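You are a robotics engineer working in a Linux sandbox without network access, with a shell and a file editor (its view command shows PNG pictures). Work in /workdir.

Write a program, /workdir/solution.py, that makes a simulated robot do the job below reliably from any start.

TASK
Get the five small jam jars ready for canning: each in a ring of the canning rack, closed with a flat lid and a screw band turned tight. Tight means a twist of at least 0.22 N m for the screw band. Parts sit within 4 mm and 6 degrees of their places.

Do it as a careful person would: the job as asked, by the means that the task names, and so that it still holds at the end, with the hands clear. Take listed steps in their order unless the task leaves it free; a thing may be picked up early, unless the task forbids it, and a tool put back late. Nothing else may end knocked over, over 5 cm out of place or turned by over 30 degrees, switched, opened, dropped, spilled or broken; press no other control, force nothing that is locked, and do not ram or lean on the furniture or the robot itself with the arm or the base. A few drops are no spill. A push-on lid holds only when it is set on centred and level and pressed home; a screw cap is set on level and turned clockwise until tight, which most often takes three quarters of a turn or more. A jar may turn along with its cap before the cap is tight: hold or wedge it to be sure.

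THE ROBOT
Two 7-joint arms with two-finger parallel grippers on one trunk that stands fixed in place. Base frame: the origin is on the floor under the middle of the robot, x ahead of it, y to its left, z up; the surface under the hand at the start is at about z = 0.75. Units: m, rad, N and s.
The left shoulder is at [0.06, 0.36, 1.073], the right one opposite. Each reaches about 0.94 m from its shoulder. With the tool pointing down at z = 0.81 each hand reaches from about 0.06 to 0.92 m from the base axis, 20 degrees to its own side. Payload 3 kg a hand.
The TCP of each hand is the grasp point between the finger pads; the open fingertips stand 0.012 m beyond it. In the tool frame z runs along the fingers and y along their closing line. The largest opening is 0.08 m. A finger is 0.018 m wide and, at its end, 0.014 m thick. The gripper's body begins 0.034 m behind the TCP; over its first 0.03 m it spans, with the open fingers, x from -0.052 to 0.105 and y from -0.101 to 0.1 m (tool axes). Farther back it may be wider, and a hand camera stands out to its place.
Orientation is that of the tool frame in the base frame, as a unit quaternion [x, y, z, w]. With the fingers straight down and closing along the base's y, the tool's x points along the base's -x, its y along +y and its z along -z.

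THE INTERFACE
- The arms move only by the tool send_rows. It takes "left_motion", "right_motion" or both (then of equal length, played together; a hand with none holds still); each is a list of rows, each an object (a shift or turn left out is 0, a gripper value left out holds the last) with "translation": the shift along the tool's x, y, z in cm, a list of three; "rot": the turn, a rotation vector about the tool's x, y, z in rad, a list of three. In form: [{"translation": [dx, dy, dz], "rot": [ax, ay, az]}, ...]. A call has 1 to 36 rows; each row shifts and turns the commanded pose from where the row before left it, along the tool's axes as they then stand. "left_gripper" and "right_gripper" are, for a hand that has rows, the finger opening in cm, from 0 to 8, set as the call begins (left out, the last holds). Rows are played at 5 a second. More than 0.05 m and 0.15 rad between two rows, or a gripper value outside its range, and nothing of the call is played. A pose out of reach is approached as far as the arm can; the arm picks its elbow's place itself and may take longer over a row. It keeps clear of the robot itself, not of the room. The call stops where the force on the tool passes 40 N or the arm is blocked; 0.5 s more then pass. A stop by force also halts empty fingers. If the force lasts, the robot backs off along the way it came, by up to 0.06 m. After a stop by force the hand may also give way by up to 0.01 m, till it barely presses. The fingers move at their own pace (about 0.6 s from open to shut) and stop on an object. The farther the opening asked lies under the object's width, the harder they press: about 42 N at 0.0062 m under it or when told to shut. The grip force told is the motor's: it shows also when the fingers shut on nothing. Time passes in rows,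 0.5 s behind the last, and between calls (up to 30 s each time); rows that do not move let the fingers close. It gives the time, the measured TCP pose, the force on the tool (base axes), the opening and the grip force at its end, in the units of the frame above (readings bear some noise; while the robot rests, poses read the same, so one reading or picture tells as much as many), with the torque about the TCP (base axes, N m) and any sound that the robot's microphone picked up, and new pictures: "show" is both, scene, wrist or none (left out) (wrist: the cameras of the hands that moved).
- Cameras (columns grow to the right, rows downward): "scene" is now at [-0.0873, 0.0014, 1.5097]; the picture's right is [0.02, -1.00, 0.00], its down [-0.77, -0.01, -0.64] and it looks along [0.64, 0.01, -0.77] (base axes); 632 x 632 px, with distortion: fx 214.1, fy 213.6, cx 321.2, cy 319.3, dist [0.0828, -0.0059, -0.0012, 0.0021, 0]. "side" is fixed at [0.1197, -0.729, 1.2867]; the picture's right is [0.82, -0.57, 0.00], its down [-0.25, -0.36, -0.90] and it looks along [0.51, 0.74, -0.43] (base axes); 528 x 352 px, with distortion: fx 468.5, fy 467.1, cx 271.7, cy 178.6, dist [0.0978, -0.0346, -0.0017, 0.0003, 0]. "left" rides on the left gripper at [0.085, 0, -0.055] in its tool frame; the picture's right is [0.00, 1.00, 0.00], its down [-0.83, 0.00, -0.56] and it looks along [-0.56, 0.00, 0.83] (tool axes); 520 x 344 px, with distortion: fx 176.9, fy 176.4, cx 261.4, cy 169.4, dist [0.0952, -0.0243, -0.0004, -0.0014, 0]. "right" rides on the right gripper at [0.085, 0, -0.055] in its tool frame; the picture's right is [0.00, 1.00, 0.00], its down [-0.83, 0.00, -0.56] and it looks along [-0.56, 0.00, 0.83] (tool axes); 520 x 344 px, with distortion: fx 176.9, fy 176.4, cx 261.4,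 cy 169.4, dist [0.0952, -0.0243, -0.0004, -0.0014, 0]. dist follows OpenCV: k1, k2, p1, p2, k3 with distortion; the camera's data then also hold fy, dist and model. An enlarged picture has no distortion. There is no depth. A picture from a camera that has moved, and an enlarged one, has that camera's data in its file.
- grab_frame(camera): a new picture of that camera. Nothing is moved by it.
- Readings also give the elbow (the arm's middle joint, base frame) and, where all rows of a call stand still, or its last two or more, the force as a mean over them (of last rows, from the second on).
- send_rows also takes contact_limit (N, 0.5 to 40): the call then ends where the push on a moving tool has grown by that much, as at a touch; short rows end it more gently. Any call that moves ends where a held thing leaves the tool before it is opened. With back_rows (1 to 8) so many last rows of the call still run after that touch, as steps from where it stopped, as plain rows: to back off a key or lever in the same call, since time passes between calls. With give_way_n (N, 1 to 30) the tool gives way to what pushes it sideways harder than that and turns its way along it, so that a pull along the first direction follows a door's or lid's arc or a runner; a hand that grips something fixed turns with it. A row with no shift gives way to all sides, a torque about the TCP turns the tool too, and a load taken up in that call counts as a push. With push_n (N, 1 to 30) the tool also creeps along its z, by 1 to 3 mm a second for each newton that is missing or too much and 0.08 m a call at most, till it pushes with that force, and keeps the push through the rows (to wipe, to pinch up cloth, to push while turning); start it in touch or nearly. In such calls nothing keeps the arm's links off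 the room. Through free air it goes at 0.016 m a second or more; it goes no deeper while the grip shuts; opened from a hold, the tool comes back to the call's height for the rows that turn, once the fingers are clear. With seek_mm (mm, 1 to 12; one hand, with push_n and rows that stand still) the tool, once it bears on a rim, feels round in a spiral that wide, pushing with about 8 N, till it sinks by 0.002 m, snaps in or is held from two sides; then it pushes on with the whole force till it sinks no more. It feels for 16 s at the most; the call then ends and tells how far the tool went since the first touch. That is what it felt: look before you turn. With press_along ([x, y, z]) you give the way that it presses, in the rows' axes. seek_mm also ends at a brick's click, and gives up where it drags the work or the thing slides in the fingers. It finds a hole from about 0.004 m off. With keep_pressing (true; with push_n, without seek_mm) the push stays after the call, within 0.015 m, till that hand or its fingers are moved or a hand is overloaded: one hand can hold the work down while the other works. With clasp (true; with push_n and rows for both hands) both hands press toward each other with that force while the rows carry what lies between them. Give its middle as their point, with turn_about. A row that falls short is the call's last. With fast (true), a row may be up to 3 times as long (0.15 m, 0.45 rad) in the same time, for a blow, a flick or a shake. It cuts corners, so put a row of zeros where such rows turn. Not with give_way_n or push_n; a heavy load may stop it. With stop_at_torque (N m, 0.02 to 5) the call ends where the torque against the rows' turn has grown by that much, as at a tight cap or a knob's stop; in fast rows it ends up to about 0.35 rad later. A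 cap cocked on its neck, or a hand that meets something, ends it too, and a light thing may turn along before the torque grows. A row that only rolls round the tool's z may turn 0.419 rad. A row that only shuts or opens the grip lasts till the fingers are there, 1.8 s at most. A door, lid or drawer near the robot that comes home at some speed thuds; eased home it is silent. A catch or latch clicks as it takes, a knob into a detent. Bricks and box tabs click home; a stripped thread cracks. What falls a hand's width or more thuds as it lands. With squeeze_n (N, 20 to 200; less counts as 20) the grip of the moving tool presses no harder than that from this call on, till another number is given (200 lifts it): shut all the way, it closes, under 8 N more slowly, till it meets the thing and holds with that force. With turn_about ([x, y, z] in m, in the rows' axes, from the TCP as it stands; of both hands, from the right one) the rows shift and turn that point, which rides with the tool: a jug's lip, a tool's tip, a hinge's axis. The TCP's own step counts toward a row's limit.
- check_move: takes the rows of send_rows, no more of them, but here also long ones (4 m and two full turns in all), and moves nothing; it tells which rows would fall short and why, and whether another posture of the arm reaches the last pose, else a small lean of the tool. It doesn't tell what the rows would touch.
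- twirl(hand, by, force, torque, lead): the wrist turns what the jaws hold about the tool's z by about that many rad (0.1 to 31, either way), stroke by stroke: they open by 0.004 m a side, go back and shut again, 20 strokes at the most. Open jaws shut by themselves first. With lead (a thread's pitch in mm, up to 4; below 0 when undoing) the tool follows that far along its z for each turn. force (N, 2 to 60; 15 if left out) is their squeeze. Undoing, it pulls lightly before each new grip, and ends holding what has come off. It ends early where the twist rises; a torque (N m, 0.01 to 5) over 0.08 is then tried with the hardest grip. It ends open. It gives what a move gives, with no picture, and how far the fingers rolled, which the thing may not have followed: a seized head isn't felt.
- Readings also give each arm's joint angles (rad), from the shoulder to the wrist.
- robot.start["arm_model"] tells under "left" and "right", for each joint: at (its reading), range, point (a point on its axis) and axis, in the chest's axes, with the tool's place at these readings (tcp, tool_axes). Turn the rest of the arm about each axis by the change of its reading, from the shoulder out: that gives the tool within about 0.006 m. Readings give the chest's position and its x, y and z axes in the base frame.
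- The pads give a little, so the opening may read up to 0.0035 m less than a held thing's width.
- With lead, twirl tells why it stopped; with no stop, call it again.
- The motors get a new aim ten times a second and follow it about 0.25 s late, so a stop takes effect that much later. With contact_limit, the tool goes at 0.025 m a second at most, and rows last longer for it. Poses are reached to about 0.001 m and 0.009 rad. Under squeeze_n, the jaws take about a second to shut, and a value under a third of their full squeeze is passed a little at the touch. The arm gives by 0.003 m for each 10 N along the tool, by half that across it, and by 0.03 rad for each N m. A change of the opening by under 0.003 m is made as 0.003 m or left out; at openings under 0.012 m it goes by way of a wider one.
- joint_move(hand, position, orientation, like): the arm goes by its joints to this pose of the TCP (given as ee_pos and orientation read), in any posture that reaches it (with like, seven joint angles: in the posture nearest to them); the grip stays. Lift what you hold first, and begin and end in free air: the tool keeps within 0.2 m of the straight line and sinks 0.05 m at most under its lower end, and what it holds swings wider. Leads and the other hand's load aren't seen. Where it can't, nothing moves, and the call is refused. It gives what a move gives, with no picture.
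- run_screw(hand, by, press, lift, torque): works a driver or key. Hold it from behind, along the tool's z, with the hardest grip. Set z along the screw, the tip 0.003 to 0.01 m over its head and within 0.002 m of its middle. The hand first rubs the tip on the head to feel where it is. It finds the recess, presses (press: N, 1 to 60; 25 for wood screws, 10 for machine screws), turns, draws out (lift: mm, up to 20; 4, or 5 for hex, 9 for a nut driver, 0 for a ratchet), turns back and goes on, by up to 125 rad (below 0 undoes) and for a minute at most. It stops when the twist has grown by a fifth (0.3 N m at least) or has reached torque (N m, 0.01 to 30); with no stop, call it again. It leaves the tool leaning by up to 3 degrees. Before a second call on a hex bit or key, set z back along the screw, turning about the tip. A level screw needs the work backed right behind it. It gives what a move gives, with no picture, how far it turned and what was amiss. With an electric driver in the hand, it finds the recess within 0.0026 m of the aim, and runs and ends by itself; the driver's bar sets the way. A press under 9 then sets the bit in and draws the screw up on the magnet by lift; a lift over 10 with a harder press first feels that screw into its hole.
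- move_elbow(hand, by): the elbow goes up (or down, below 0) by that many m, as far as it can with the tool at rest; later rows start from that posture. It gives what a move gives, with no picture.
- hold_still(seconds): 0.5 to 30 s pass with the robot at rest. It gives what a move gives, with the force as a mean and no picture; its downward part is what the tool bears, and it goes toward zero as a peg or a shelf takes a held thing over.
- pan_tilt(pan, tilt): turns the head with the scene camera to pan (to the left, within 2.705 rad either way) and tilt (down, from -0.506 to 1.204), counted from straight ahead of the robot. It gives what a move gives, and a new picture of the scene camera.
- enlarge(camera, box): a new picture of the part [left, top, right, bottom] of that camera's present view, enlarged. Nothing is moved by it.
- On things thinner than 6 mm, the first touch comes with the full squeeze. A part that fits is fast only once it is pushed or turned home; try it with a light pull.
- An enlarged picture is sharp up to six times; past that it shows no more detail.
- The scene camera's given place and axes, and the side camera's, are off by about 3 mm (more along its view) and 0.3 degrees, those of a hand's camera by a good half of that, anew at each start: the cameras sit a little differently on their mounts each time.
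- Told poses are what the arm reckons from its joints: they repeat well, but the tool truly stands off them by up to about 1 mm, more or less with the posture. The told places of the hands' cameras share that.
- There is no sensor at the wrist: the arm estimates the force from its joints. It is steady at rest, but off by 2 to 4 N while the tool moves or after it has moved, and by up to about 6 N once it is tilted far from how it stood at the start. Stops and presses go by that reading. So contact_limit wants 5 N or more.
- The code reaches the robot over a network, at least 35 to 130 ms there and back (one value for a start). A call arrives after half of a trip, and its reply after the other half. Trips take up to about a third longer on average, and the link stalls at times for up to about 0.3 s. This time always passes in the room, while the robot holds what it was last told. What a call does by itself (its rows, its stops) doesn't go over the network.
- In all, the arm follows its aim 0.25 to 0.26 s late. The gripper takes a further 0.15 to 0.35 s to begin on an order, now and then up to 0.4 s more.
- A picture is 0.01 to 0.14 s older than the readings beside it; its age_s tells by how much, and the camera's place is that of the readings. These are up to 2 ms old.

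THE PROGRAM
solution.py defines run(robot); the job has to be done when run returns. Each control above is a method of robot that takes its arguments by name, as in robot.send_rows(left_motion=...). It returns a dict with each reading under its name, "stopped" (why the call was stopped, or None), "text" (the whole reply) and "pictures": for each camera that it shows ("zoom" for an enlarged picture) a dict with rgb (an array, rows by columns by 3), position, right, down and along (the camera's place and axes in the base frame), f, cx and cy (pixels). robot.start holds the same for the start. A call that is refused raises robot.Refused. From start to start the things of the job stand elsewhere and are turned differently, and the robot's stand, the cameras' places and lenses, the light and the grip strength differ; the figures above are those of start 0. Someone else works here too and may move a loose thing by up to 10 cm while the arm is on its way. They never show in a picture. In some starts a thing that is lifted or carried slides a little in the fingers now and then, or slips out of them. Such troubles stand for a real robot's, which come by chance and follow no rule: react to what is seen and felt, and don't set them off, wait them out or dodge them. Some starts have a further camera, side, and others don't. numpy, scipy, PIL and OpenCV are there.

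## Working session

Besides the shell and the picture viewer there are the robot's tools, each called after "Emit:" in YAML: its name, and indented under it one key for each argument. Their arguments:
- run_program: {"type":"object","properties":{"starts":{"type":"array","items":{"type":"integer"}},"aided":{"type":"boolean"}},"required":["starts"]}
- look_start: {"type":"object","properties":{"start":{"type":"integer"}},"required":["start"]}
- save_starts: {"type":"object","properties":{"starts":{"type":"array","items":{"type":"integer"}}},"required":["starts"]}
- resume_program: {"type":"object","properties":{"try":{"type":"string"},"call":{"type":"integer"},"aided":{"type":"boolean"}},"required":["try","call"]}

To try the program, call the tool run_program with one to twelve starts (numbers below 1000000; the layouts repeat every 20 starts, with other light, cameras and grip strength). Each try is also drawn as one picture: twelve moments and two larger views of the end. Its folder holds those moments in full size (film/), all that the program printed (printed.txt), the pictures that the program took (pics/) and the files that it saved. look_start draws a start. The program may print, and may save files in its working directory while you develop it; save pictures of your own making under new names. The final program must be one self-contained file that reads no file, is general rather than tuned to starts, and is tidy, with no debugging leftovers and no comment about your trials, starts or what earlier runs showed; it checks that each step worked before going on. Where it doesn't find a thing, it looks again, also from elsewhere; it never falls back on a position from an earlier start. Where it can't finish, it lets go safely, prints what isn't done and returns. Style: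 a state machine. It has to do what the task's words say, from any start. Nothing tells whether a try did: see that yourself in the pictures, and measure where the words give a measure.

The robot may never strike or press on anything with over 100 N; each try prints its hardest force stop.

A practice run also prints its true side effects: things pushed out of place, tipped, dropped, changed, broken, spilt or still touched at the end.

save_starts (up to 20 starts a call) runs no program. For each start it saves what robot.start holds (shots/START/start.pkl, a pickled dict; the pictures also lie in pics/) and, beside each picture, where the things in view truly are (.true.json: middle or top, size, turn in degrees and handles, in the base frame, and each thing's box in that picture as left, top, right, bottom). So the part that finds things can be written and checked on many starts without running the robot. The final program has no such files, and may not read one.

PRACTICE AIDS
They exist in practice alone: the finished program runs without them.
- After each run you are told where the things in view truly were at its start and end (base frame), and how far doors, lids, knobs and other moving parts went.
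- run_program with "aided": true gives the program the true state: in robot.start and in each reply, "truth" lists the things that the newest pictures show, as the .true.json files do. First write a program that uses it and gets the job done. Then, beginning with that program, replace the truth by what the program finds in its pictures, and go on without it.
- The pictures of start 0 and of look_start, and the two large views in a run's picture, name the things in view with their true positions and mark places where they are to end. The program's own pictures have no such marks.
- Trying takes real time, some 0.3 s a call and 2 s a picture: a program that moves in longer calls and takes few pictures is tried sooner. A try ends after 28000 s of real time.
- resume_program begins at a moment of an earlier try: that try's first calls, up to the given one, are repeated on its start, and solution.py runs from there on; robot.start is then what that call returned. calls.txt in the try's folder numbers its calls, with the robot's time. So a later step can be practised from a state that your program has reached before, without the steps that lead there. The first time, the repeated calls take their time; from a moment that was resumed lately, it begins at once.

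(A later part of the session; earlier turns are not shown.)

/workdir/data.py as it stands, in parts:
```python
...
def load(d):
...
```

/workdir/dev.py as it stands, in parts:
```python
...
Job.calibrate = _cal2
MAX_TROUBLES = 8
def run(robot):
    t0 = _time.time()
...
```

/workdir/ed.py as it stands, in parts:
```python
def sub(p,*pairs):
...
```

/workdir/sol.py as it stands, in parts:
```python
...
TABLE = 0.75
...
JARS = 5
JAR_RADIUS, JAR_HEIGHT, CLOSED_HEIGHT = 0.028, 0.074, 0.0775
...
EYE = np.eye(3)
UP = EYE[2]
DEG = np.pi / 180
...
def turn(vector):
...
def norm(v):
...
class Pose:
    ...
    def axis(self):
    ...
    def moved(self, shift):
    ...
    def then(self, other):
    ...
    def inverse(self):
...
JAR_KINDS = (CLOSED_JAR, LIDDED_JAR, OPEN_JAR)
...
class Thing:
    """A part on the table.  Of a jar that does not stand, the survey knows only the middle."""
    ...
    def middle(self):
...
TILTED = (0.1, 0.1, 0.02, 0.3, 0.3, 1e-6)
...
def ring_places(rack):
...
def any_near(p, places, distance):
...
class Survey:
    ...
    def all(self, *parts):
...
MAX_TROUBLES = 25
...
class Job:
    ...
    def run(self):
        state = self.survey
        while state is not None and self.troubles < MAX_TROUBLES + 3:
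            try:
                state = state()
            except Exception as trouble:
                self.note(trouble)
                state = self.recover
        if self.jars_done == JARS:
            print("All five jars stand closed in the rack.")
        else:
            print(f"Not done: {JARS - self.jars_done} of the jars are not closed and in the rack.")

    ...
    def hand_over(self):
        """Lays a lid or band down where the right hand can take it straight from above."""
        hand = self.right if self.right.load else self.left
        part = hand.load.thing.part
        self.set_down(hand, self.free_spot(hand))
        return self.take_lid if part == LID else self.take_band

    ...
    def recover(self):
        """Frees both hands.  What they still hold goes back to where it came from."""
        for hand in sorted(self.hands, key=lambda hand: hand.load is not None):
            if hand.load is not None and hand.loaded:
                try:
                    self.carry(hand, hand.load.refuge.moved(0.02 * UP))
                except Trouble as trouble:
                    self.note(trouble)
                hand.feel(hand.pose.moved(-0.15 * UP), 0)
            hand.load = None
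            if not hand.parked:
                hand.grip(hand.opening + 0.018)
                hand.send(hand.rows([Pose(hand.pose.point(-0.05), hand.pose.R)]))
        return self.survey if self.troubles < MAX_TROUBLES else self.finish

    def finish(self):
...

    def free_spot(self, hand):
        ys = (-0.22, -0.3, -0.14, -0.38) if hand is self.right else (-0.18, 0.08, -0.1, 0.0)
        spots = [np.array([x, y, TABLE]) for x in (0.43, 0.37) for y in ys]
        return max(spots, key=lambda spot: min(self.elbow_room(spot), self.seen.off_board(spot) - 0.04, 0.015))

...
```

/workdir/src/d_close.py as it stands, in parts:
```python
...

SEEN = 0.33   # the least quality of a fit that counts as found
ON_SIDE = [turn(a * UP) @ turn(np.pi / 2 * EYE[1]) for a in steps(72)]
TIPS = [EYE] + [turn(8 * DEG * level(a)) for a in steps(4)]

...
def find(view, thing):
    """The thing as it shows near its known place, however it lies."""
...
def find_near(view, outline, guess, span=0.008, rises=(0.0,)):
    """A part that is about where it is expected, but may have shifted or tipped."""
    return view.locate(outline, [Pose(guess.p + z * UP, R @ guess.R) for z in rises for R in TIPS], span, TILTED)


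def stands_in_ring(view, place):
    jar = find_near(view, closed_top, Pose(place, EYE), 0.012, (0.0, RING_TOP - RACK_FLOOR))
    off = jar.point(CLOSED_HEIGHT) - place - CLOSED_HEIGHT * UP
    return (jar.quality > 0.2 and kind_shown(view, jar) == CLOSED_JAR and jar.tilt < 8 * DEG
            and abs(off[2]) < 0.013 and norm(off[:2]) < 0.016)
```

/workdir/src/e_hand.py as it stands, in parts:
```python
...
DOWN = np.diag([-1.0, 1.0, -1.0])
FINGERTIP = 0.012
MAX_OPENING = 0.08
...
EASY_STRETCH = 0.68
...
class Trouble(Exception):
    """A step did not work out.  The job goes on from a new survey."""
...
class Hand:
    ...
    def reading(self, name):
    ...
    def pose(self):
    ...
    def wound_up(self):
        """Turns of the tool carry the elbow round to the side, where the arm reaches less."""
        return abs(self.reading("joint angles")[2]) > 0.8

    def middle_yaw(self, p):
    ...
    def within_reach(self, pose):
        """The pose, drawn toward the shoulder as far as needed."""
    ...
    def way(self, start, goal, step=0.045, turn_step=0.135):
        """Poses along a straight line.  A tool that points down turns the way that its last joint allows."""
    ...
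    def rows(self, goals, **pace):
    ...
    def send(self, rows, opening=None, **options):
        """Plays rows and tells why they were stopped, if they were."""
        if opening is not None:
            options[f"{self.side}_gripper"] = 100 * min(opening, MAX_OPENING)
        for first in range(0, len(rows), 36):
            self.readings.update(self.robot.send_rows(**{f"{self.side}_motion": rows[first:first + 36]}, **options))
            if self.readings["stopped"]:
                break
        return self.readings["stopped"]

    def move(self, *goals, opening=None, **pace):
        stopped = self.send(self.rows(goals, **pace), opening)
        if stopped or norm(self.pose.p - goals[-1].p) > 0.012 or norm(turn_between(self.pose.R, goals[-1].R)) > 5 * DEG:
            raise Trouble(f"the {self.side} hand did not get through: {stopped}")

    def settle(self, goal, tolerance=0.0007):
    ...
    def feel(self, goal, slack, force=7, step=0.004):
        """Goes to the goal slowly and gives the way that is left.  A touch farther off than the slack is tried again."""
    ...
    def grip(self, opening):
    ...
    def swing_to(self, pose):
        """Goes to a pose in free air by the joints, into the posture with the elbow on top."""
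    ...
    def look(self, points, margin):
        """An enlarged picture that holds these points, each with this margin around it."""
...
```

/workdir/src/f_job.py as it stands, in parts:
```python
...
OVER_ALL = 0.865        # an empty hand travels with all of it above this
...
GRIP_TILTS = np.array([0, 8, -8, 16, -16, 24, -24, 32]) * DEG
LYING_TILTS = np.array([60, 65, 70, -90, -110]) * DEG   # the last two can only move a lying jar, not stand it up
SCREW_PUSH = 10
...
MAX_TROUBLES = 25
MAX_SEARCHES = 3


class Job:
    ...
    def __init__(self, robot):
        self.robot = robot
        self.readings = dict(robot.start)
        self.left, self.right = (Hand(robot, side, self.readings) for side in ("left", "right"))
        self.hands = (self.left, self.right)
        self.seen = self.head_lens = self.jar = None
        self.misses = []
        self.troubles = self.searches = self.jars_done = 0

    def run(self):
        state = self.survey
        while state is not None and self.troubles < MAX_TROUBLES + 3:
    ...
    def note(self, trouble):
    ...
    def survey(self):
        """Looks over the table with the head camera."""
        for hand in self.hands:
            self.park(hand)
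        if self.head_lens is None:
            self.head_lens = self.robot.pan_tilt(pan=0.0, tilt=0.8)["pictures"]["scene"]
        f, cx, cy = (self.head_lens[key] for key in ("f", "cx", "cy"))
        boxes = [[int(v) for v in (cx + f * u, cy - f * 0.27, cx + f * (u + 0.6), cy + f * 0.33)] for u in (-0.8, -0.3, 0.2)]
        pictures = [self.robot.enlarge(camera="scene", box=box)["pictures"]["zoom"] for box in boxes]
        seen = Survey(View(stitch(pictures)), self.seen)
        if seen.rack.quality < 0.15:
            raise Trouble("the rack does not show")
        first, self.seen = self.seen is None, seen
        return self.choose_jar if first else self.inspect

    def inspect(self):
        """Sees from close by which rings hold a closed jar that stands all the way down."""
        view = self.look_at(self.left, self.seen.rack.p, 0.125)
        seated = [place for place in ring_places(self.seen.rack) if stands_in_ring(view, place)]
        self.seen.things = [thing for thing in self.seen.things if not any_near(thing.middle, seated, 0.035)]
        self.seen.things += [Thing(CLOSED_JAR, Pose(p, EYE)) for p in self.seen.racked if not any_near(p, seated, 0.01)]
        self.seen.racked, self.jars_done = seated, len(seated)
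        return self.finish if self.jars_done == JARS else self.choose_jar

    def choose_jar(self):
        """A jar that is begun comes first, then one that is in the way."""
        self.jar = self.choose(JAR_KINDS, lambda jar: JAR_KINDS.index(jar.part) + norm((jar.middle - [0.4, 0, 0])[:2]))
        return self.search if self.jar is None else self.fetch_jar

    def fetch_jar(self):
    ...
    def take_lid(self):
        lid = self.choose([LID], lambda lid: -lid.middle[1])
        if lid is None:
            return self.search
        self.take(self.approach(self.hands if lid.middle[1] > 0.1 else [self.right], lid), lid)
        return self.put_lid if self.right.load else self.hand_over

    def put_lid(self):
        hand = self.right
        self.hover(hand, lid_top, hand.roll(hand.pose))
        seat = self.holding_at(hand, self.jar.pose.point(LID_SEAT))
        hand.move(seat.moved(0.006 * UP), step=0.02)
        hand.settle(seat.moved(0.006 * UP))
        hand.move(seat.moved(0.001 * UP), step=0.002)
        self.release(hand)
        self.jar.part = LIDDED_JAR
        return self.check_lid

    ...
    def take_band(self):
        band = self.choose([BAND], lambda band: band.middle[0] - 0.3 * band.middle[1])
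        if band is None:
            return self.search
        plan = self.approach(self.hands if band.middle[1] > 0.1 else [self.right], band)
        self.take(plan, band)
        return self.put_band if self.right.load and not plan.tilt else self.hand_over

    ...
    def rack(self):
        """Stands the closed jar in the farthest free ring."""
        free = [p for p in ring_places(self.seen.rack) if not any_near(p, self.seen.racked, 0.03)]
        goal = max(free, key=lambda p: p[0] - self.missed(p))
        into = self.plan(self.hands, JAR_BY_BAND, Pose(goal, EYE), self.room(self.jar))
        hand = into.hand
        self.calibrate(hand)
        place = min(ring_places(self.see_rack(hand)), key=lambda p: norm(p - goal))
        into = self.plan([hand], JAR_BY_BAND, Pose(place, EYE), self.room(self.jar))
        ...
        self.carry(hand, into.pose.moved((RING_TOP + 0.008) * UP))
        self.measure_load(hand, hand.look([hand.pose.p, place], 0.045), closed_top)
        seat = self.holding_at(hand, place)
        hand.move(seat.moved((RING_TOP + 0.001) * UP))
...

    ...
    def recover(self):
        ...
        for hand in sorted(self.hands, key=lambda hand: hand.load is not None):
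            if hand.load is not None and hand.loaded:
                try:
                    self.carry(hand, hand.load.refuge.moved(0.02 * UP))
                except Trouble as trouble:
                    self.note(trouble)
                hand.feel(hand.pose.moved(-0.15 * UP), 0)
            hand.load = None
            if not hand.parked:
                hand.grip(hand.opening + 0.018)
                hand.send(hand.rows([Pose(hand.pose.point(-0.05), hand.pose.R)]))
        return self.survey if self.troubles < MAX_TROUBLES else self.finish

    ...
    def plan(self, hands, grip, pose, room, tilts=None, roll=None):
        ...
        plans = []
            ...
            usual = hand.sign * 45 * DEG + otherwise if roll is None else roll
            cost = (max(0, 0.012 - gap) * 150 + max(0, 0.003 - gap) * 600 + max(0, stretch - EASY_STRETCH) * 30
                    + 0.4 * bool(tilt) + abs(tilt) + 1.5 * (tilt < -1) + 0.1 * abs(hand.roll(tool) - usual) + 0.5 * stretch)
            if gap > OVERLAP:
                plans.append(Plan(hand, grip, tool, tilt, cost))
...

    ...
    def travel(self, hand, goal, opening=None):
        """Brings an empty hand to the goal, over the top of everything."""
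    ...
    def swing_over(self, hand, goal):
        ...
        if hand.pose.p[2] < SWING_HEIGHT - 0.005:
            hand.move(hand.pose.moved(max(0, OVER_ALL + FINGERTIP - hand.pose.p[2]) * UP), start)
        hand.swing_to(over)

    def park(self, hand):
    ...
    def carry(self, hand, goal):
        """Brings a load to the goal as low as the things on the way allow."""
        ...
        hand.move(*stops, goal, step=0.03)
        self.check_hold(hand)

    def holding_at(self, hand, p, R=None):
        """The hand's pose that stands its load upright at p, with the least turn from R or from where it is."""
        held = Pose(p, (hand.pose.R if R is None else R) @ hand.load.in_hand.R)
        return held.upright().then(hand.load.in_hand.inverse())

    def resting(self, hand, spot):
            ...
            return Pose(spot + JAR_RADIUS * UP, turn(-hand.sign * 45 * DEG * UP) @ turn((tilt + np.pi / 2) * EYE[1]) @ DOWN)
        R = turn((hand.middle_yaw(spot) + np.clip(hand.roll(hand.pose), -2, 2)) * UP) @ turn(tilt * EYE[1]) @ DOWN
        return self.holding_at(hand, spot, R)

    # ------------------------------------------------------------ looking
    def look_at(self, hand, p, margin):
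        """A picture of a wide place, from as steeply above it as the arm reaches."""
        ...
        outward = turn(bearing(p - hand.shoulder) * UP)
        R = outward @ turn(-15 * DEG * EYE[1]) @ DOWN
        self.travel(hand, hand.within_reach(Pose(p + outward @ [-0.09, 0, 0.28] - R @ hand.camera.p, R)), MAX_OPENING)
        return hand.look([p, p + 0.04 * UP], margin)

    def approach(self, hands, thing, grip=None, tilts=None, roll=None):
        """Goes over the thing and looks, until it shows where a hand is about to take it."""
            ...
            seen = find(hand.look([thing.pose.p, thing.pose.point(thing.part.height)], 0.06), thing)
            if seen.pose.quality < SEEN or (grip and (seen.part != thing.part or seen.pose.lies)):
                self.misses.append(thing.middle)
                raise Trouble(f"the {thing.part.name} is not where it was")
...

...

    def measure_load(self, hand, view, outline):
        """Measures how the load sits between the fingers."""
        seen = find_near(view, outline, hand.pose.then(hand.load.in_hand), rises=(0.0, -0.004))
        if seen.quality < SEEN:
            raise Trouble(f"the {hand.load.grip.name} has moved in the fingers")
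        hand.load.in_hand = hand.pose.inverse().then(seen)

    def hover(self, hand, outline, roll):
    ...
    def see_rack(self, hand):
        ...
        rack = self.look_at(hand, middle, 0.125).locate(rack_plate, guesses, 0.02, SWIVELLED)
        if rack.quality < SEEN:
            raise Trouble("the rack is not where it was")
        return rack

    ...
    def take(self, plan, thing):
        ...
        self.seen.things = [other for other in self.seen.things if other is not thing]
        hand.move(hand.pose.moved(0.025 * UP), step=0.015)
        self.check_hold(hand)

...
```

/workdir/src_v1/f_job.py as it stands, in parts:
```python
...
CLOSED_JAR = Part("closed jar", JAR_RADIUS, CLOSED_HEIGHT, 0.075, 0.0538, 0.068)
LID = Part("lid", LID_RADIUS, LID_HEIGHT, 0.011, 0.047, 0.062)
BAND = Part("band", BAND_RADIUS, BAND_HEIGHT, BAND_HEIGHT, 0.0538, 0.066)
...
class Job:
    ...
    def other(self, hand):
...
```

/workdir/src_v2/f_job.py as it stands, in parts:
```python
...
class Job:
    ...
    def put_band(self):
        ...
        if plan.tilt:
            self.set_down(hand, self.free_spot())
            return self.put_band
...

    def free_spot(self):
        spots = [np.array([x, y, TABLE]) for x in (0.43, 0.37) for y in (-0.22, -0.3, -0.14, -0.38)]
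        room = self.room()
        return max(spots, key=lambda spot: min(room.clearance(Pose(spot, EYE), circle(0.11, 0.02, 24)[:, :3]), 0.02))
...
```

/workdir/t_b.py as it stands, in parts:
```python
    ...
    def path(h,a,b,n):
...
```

```bash
cd /workdir; for n in 2735 4547 6069; do sed -n "$((n-3)),$((n+22))p" /tmp/l116.txt | grep -v "closed_top.*err \[-\?[0-9][0-9]" | cut -c1-150; echo ...; done; sed -n "6095,6175p" /tmp/l116.txt | grep -E "^==|plan|Trouble|survey|inhand" | cut -c1-150
```

```text
    #2224 t4151 r n1  p[380.7,-1.9,826.3] F[-0.7, -1.5, 2.2] w66.3 q0.1,-1.3 
    #2225 t4153 r n1 gripper=0.0 p[381.1,-1.6,826.3] F[-1.8, -2.2, 4.4] w53.5 q0.1,-1.3 
    #2226 t4154 r n5  p[380.7,-2.,906.9] F[-0.1, -0.8, 1.7] w43.6 q0.1,-1.3 stopped in row 5 (right hand): the held thing left the tool; the commanded
Trouble: the right hand did not get through: stopped in row 5 (right hand): the held thing left the tool; the commanded pose is now the measured one
== recover #2226 t4154
    #2227 t4155 l n1 gripper=8.0 p[394.6,137.7,881.5] F[0.3, 4.0, -0.9] w79.9 q-0.4,-2.9 
    #2228 t4157 l n3  p[398.9,188.,886.1] F[-0.7, 3.5, -1.3] w79.9 q-0.4,-3.0 
    #2229 t4158 r n1 gripper=1.8 p[381.,-1.9,906.4] F[-2.0, -0.7, 0.4] w18.2 q0.1,-1.3 
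    #2230 t4159 r n3  p[380.4,-2.1,956.5] F[-0.1, -1.2, 1.4] w18.2 q0.1,-1.3 
== survey #2230 t4159
    #2231 t4164 l n20  p[319.6,580.2,999.9] F[0.2, -1.1, 0.1] w79.9 q0.1,-0.7 
    #2232 t4166 joint_move left p[320.,579.7,999.8] q-0.1 
    #2233 t4169 joint_move right p[319.4,-580.1,999.5] q-0.1 
  survey pic332 rack[723.3,44.5] q0.32 racked3 O:(49,16 q0) (34,-2 q0)
== inspect #2236 t4169
    #2237 t4176 joint_move left p[728.3,41.,1016.] q-0.2 
    #2238 t4177 l n1 gripper=8.0 p[728.8,41.3,1015.6] F[0.3, 0.1, -0.2] w79.9 q-0.2,-0.1 
  fit pic333 closed_top q0.46 p[791.2,41.2,769.2] tilt0.9 err [-1.8,1.7,3.2] tt0
  fit pic333 closed_top q0.52 p[742.3,115.2,769.] tilt1.8 err [-0.7,0.3,3.] tt0
  fit pic333 closed_top q0.48 p[734.3,-22.1,769.2] tilt1.4 err [-1.2,3.2,3.2] tt0
== fetch_jar #2239 t4177
  plan open jar right tilt0 roll-45 cost0.18 stretch0.359
    #2240 t4181 joint_move left p[319.6,580.4,999.6] q-0.1 
    #2241 t4184 joint_move right p[343.2,-22.1,939.9] q0.1 
...
    #3674 t6867 r n6 contact_limit=7.0 p[381.9,1.,825.5] F[-0.3, -1.2, 1.0] w66.3 q0.1,-1.3 
    #3675 t6869 r n1 gripper=0.0 p[381.7,0.7,825.7] F[-1.2, -0.7, 2.4] w53.5 q0.1,-1.3 
    #3676 t6870 r n5  p[381.6,0.6,914.8] F[-0.8, -1.0, -0.5] w24.4 q0.1,-1.3 stopped in row 5 (right hand): the held thing left the tool; the commande
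Trouble: the right hand did not get through: stopped in row 5 (right hand): the held thing left the tool; the commanded pose is now the measured one
== recover #3676 t6870
    #3677 t6871 l n1 gripper=8.0 p[395.1,140.8,879.7] F[-1.1, 3.6, -1.5] w79.9 q-0.4,-3.0 
    #3678 t6873 l n3  p[398.6,189.9,884.] F[0.1, 4.3, -0.4] w79.9 q-0.5,-3.0 
    #3679 t6874 r n1 gripper=1.8 p[381.7,0.7,914.9] F[-0.1, -0.1, 0.0] w18.2 q0.1,-1.3 
    #3680 t6875 r n3  p[381.4,0.8,965.] F[0.4, -0.7, 0.7] w18.2 q0.1,-1.3 
== survey #3680 t6875
    #3681 t6880 l n20  p[320.4,581.1,1000.4] F[-1.0, -0.9, 1.4] w79.9 q0.0,-0.7 
    #3682 t6881 joint_move left p[319.8,580.1,1000.3] q-0.1 
    #3683 t6885 joint_move right p[319.8,-580.1,1000.4] q-0.1 
  survey pic548 rack[724.2,45.7] q0.33 racked3 O:(46,2 q0) (49,16 q0)
== inspect #3686 t6885
    #3687 t6892 joint_move left p[729.6,41.7,1015.4] q-0.2 
    #3688 t6892 l n1 gripper=8.0 p[729.3,42.7,1015.4] F[0.9, -0.3, 0.4] w79.9 q-0.2,-0.1 
  fit pic549 closed_top q0.49 p[790.7,41.9,769.5] tilt0.3 err [-1.4,2.3,3.5] tt0
  fit pic549 closed_top q0.51 p[743.7,115.9,769.4] tilt1.5 err [-0.6,0.2,3.3] tt0
  fit pic549 closed_top q0.46 p[733.1,-20.9,769.5] tilt1.5 err [-1.2,3.4,3.5] tt0
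== fetch_jar #3689 t6892
  plan open jar right tilt0 roll-49 cost0.24 stretch0.467
    #3690 t6897 joint_move left p[319.5,579.6,1000.4] q-0.1 
    #3691 t6900 joint_move right p[455.8,22.2,940.1] q-0.2 
...
    #4835 t9104 l n1 gripper=0.0 p[662.6,97.4,812.4] F[-0.9, -1.8, 0.1] w55.1 q-0.2,-0.1 
    #4836 t9106 l n3  p[662.7,98.3,837.] F[0.1, 0.8, -3.7] w55.1 q-0.2,-0.1 
    #4837 t9107 l n15  p[622.9,83.6,856.7] F[-1.6, 0.7, 1.1] w0.0 q-0.2,-0.1 stopped in row 5 (left hand): the held thing left the tool; the commanded
Trouble: the left hand did not get through: stopped in row 5 (left hand): the held thing left the tool; the commanded pose is now the measured one
== recover #4837 t9107
    #4838 t9108 l n1 gripper=1.8 p[624.,85.1,855.8] F[-1.0, 1.0, -0.2] w18.2 q-0.2,-0.1 
    #4839 t9110 l n3  p[623.5,85.1,905.3] F[-0.3, 1.9, -0.7] w18.2 q-0.2,-0.0 
== survey #4839 t9110
    #4840 t9111 l n2  p[623.2,85.9,940.] F[0.0, 0.9, 0.8] w18.2 q-0.2,-0.0 
    #4841 t9114 joint_move left p[319.4,580.1,1000.] q-0.1 
  survey pic723 rack[726.1,46.7] q0.26 racked3 O:(49,16 q0) B:(75,8 q38)
== inspect #4844 t9114
    #4845 t9120 joint_move left p[731.5,43.1,1013.5] q-0.2 
    #4846 t9121 l n1 gripper=8.0 p[731.4,43.1,1015.1] F[-0.5, 1.2, -0.5] w79.9 q-0.2,-0.1 
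  fit pic724 closed_top q0.48 p[791.6,41.9,769.] tilt0.5 err [-1.3,1.5,3.] tt0
  fit pic724 closed_top q0.54 p[745.4,116.9,769.] tilt1.6 err [-0.8,0.1,3.] tt0
  fit pic724 closed_top q0.14 p[673.3,85.,790.3] tilt12.3 err [-1.1,5.5,18.7] tt24
  fit pic724 closed_top q0.24 p[653.3,20.4,763.7] tilt5.8 err [-5.,-46.1,-6.7] tt24
  fit pic724 closed_top q0.46 p[735.2,-20.2,769.] tilt1.5 err [-0.6,3.2,3.] tt0
== fetch_jar #4847 t9121
  plan open jar left tilt0 roll49 cost0.20 stretch0.393
    #4848 t9125 l n8 gripper=7.4 p[491.7,163.7,892.7] F[0.0, -0.4, 0.8] w73.9 q-0.2,0.0 
  fit pic725 jar_mouth q0.18 p[482.,168.4,748.6] tilt4.2 err [-1.4,-3.8,8.5] tt90
  fit pic725 lidded_top q0.17 p[475.1,171.9,748.3] tilt3.0 err [-7.8,0.7,8.3] tt90
  fit pic725 closed_top q0.18 p[469.,167.5,754.1] tilt1.9 err [9.2,-25.3,47.] tt90
  fit pic725 jar_mouth q0.14 p[469.8,152.3,751.4] tilt13.4 err [-7.3,-11.1,10.4] tt90
...
  plan closed jar left tilt60 roll23 cost1.65 stretch0.323
== screw #4865 t9165
== tighten #4877 t9184
== rack #4900 t9222
  plan closed jar left tilt0 roll48 cost0.30 stretch0.578
  plan closed jar left tilt0 roll48 cost0.29 stretch0.572
  plan closed jar left tilt0 roll44 cost0.23 stretch0.453
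  plan closed jar left tilt0 roll43 cost0.23 stretch0.452
Trouble: the closed jar has moved in the fingers
== recover #4913 t9246
== finish #4918 t9257
```

```bash
cd /workdir; cp -r src src_v3; cat > /tmp/e1.py <<'E'
import sys; sys.path.insert(0,'/workdir')
from ed import sub
J='src/f_job.py'; H='src/e_hand.py'; C='src/d_close.py'
sub(J,'LYING_TILTS = np.array([60, 65, 70, -90, -110])','LYING_TILTS = np.array([66, 70, -90, -110])',
'MAX_SEARCHES = 3\n','MAX_SEARCHES = 3\nMAX_TIME = 3600\n',
'''        first, self.seen = self.seen is None, seen
        return self.choose_jar if first else self.inspect
''','''        self.seen = seen
        all_show = len(seen.racked) == self.jars_done and self.jars_done + len(seen.all(*JAR_KINDS)) >= JARS
        return self.choose_jar if all_show else self.inspect
''',
'''        """Sees from close by which rings hold a closed jar that stands all the way down."""
        view = self.look_at(self.left, self.seen.rack.p, 0.125)
        seated = [place for place in ring_places(self.seen.rack) if stands_in_ring(view, place)]
        self.seen.things = [thing for thing in self.seen.things if not any_near(thing.middle, seated, 0.035)]
        self.seen.things += [Thing(CLOSED_JAR, Pose(p, EYE)) for p in self.seen.racked if not any_near(p, seated, 0.01)]
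        self.seen.racked, self.jars_done = seated, len(seated)
        return self.finish if self.jars_done == JARS else self.choose_jar
''','''        """Sees from close by which rings hold a closed jar all the way down, and which jars lie on the rack."""
        seated, astray = [], []
        for place in ring_places(self.seen.rack):
            view = self.look_at(self.left, place + 0.04 * UP, 0.06)
            if stands_in_ring(view, place):
                seated.append(place)
                continue
            jar = find(view, Thing(CLOSED_JAR, Pose(place + 0.012 * UP, EYE)))
            if jar.pose.quality > SEEN and not any_near(jar.middle, [other.middle for other in astray], 0.04):
                astray.append(Thing(jar.part, jar.pose, stands=False))
        astray = [jar for jar in astray if not any_near(jar.middle, seated, 0.04)]
        taken = seated + [jar.middle for jar in astray]
        self.seen.things = astray + [thing for thing in self.seen.things if not any_near(thing.middle, taken, 0.045)]
        if len(seated) < self.jars_done:
            self.note("a jar does not stand in its ring")
        self.seen.racked, self.jars_done = seated, len(seated)
        return self.choose_jar
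''',
'''        """A jar that is begun comes first, then one that is in the way."""
''','''        """A jar that is begun comes first, then one that is in the way."""
        if self.jars_done == JARS or self.readings["time_s"] > MAX_TIME:
            return self.finish
''',
'self.take(self.approach(self.hands if lid.middle[1] > 0.1 else [self.right], lid), lid)','self.take(self.approach(self.hands, lid), lid)',
'plan = self.approach(self.hands if band.middle[1] > 0.1 else [self.right], band)','plan = self.approach(self.hands, band)',
'''    def put_lid(self):
        hand = self.right
''','''    def put_lid(self):
        """Lets the lid go with the fingertips just over the jar's rim."""
        hand = self.right
''',
'''        hand.move(seat.moved(0.006 * UP), step=0.02)
        hand.settle(seat.moved(0.006 * UP))
        hand.move(seat.moved(0.001 * UP), step=0.002)
''','''        seat.p[2] = self.jar.pose.p[2] + JAR_HEIGHT + FINGERTIP + 0.0012 + 0.009 * norm(seat.axis[:2])
        hand.move(seat.moved(0.004 * UP), step=0.02)
        hand.settle(seat, 0.0006)
''',
'''        self.measure_load(hand, hand.look([hand.pose.p, place], 0.045), closed_top)
''','''        self.measure_load(hand, hand.look([hand.pose.p, place], 0.045), closed_top, trusted=0.5)
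''',
'''        self.misses = []
        return self.survey

    def search''','''        self.misses = []
        self.jars_done += 1
        return self.survey

    def search''',
'''            if hand.load is not None and hand.loaded:
                try:
                    self.carry(hand, hand.load.refuge.moved(0.02 * UP))
                except Trouble as trouble:
                    self.note(trouble)
                hand.feel(hand.pose.moved(-0.15 * UP), 0)
            hand.load = None
            if not hand.parked:
                hand.grip(hand.opening + 0.018)
''','''            if hand.load is not None:
                try:
                    self.carry(hand, hand.load.refuge.moved(0.02 * UP))
                except Trouble as trouble:
                    self.note(trouble)
            if hand.load is not None:
                hand.feel(hand.pose.moved(-0.15 * UP), 0)
                hand.load = None
            if not hand.parked:
                hand.grip(hand.opening + (0.016 if hand.loaded else 0.008))
''',
'''            cost = (max(0, 0.012 - gap) * 150 + max(0, 0.003 - gap) * 600 + max(0, stretch - EASY_STRETCH) * 30
                    + 0.4 * bool(tilt) + abs(tilt) + 1.5 * (tilt < -1) + 0.1 * abs(hand.roll(tool) - usual) + 0.5 * stretch)
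''','''            second_grip = tilt < -1 or (hand is self.left and grip in (LID, BAND))
            cost = (max(0, 0.012 - gap) * 150 + max(0, 0.003 - gap) * 600 + max(0, stretch - EASY_STRETCH) * 30
                    + 0.4 * bool(tilt) + abs(tilt) + 1.5 * second_grip + 0.1 * abs(hand.roll(tool) - usual) + 0.5 * stretch)
''',
'''            hand.move(hand.pose.moved(max(0, OVER_ALL + FINGERTIP - hand.pose.p[2]) * UP), start)
        hand.swing_to(over)
''','''            hand.send(hand.rows([hand.pose.moved(max(0, OVER_ALL + FINGERTIP - hand.pose.p[2]) * UP), start]))
        if hand.pose.p[2] < OVER_ALL:
            raise Trouble(f"the {hand.side} hand does not come up")
        try:
            hand.swing_to(over)
        except self.robot.Refused:
            hand.move(over)
''',
'''        R = turn((hand.middle_yaw(spot) + np.clip(hand.roll(hand.pose), -2, 2)) * UP) @ turn(tilt * EYE[1]) @ DOWN
        return self.holding_at(hand, spot, R)
''','''        roll = np.clip(hand.roll(hand.pose), -2, 2)
        if abs(tilt) > 5 * DEG:   # the fingers lean toward the shoulder, which keeps the wrist bent
            roll = hand.sign * (45 if tilt > 0 else -115) * DEG
        return self.holding_at(hand, spot, turn((hand.middle_yaw(spot) + roll) * UP) @ turn(tilt * EYE[1]) @ DOWN)
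''',
'''        R = outward @ turn(-15 * DEG * EYE[1]) @ DOWN
        self.travel(hand, hand.within_reach(Pose(p + outward @ [-0.09, 0, 0.28] - R @ hand.camera.p, R)), MAX_OPENING)
''','''        R = outward @ DOWN
        self.travel(hand, hand.within_reach(Pose(p + outward @ [-0.115, 0, 0.28] - R @ hand.camera.p, R)), MAX_OPENING)
''',
'''            if seen.pose.quality < SEEN or (grip and (seen.part != thing.part or seen.pose.lies)):
''','''            other = any_near(seen.middle, self.seen.racked, 0.015) or grip and (seen.part != thing.part or seen.pose.lies)
            if seen.pose.quality < SEEN or other:
''',
'''    def measure_load(self, hand, view, outline):
        """Measures how the load sits between the fingers."""
        seen = find_near(view, outline, hand.pose.then(hand.load.in_hand), rises=(0.0, -0.004))
        if seen.quality < SEEN:
            raise Trouble(f"the {hand.load.grip.name} has moved in the fingers")
        hand.load.in_hand = hand.pose.inverse().then(seen)
''','''    def measure_load(self, hand, view, outline, trusted=0.0):
        """Measures how the load sits between the fingers.  A fit below the trusted quality only confirms it."""
        seen = find_near(view, outline, hand.pose.then(hand.load.in_hand), rises=(0.002, 0.0, -0.002, -0.005))
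        if seen.quality < FAINTLY_SEEN:
            raise Trouble(f"the {hand.load.grip.name} has moved in the fingers")
        if seen.quality > trusted:
            hand.load.in_hand = hand.pose.inverse().then(seen)
''',
'if rack.quality < SEEN:\n            raise Trouble("the rack is not','if rack.quality < SEEN - 0.03 * len(self.seen.racked):\n            raise Trouble("the rack is not',
'''        self.check_hold(hand)

    def check_hold(self, hand):
        if not hand.loaded:
            raise Trouble(f"the {hand.load.grip.name} has slipped out")
''','',
'''        hand.move(hand.pose.moved(0.025 * UP), step=0.015)
''','''        hand.move(hand.pose.moved(0.025 * UP), step=0.015)
''')
s=open(J).read()
import re
s=re.sub(r' +self\.check_hold\(\w+\)\n','',s); open(J,'w').write(s)
sub(H,'''            if self.readings["stopped"]:
                break
        return self.readings["stopped"]
''','''            if self.readings["stopped"]:
                break
        stopped = self.readings["stopped"]
        if self.load is not None and (not self.loaded or "left the tool" in (stopped or "")):
            lost, self.load = self.load, None
            raise Trouble(f"the {lost.grip.name} has slipped out")
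        return stopped
''',
'''        """Plays rows and tells why they were stopped, if they were."""''','''        """Plays rows and tells why they were stopped, if they were.  A load has to stay in the fingers."""''',
'''        """Turns of the tool carry the elbow round to the side, where the arm reaches less."""
        return abs(self.reading("joint angles")[2]) > 0.8
''','''        """Turns of the tool carry the elbow or the wrist round to the side, where the arm reaches less."""
        joints = self.reading("joint angles")
        return abs(joints[2]) > 0.8 or abs(joints[4]) > 1.2
''')
sub(C,'SEEN = 0.33   # the least quality of a fit that counts as found\n','SEEN = 0.33           # the least quality of a fit that counts as found\nFAINTLY_SEEN = 0.2    # the same, of a part that is known to be there\n',
'for R in TIPS], span, TILTED)','for R in TIPS], span, TILTED, keep=8)',
'return (jar.quality > 0.2 and','return (jar.quality > FAINTLY_SEEN and')
E
python3 /tmp/e1.py; cat ed.py; grep -n "def take" -A8 src/f_job.py | tail -12; grep -n "def release" -A4 src/f_job.py; cat faults.py
```

```text
def sub(p,*pairs):
    s=open(p).read()
    for a,b in zip(pairs[::2],pairs[1::2]):
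        assert s.count(a)==1,(p,a,s.count(a)); s=s.replace(a,b)
    open(p,'w').write(s)
175-
176-    def hand_over(self):
--
543:    def take(self, plan, thing):
544-        hand = plan.hand
545-        self.close_on(hand, plan.grip, thing, plan.pose)
546-        self.seen.things = [other for other in self.seen.things if other is not thing]
547-        hand.move(hand.pose.moved(0.025 * UP), step=0.015)
548-
549-    def set_down(self, hand, spot):
550-        """Puts the load on this spot of the table.  A jar held from the side is turned upright on the way."""
551-        load, goal = hand.load, self.resting(hand, spot)
564:    def release(self, hand):
565-        hand.grip(hand.load.grip.opening)
566-        hand.load = None
567-
568-    # ------------------------------------------------------------ screwing


# ---- development only: drops made on purpose
FAULTS = {('put_lid', 1): 0.5, ('put_band', 1): 0.55, ('fetch_jar', 2): 0.5, ('tighten', 2): 1.0, ('put_lid', 4): 1.0, ('put_band', 4): 1.0, ('rack', 4): 0.85}
MAX_TROUBLES = 16
_N = {}
def _drop(hand):
    print('  DROP', hand.load.grip.name, _mm(hand.pose.p)); _send(hand, [{}], 0.08); _send(hand, [{}, {}], 0.0)
_carry, _send, _check = Job.carry, Hand.send, Job.check_hold
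def _carry2(self, hand, goal):
    st = _D['state']
    if st != 'tighten':
        _N[st] = _N.get(st, 0) + 1; _D['drop'] = FAULTS.get((st, _N[st]))
    return _carry(self, hand, goal)
def _send2(self, rows, opening=None, **k):
    f = _D.pop('drop', None)
    if f is None: return _send(self, rows, opening, **k)
    _send(self, rows[:max(1, int(len(rows) * f))]); _drop(self); return 'dropped on purpose'
def _check2(self, hand):
    key = ('tighten', _D['count'].get('tighten'))
    if _D['state'] == 'tighten' and FAULTS.pop(key, None): _drop(hand)
    return _check(self, hand)
Job.carry, Hand.send, Job.check_hold = _carry2, _send2, _check2
```

```bash
cd /workdir; cat > /tmp/e2.py <<'E'
import sys; sys.path.insert(0,'/workdir')
from ed import sub
J='src/f_job.py'
sub(J,'''        while state is not None and self.troubles < MAX_TROUBLES + 3:
            try:
''','''        while state is not None and self.troubles < MAX_TROUBLES + 5:
            give_up = self.troubles >= MAX_TROUBLES or self.readings["time_s"] > MAX_TIME
            if give_up and state in (self.survey, self.take_lid, self.check_lid, self.take_band):
                state = self.finish
            try:
''',
'''        if self.jars_done == JARS or self.readings["time_s"] > MAX_TIME:
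''','''        if self.jars_done == JARS:
''',
'        return self.survey if self.troubles < MAX_TROUBLES else self.finish\n','        return self.survey\n',
'''            if hand.load is not None:
                try:
                    self.carry(hand, hand.load.refuge.moved(0.02 * UP))
                except Trouble as trouble:
                    self.note(trouble)
            if hand.load is not None:
                hand.feel(hand.pose.moved(-0.15 * UP), 0)
                hand.load = None
''','''            if hand.load is not None and hand.loaded:
                try:
                    self.carry(hand, hand.load.refuge.moved(0.02 * UP))
                except Trouble as trouble:
                    self.note(trouble)
            if hand.load is not None and hand.loaded:
                hand.feel(hand.pose.moved(-0.15 * UP), 0)
            hand.load = None
''',
'''        hand.grip(hand.load.grip.opening)
        hand.load = None
''','''        opening, hand.load = hand.load.grip.opening, None
        hand.grip(opening)
''',
'''    def free_spot(self, hand):
        ys = (-0.22, -0.3, -0.14, -0.38) if hand is self.right else (-0.18, 0.08, -0.1, 0.0)
        spots = [np.array([x, y, TABLE]) for x in (0.43, 0.37) for y in ys]
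''','''    def free_spot(self):
        spots = [np.array([x, y, TABLE]) for x in (0.43, 0.38) for y in (0.08, -0.18, 0.15, 0.0, -0.1, -0.25)]
''','self.free_spot(hand)','self.free_spot()')
sub('dev.py','MAX_TROUBLES = 8\n','MAX_TROUBLES = 8; MAX_TIME = 1750\n')
E
python3 /tmp/e2.py; ./build.sh dev.py; python3 -c "import solution"; python3 -m pyflakes sol.py 2>/dev/null
```

```text
(no output)
```

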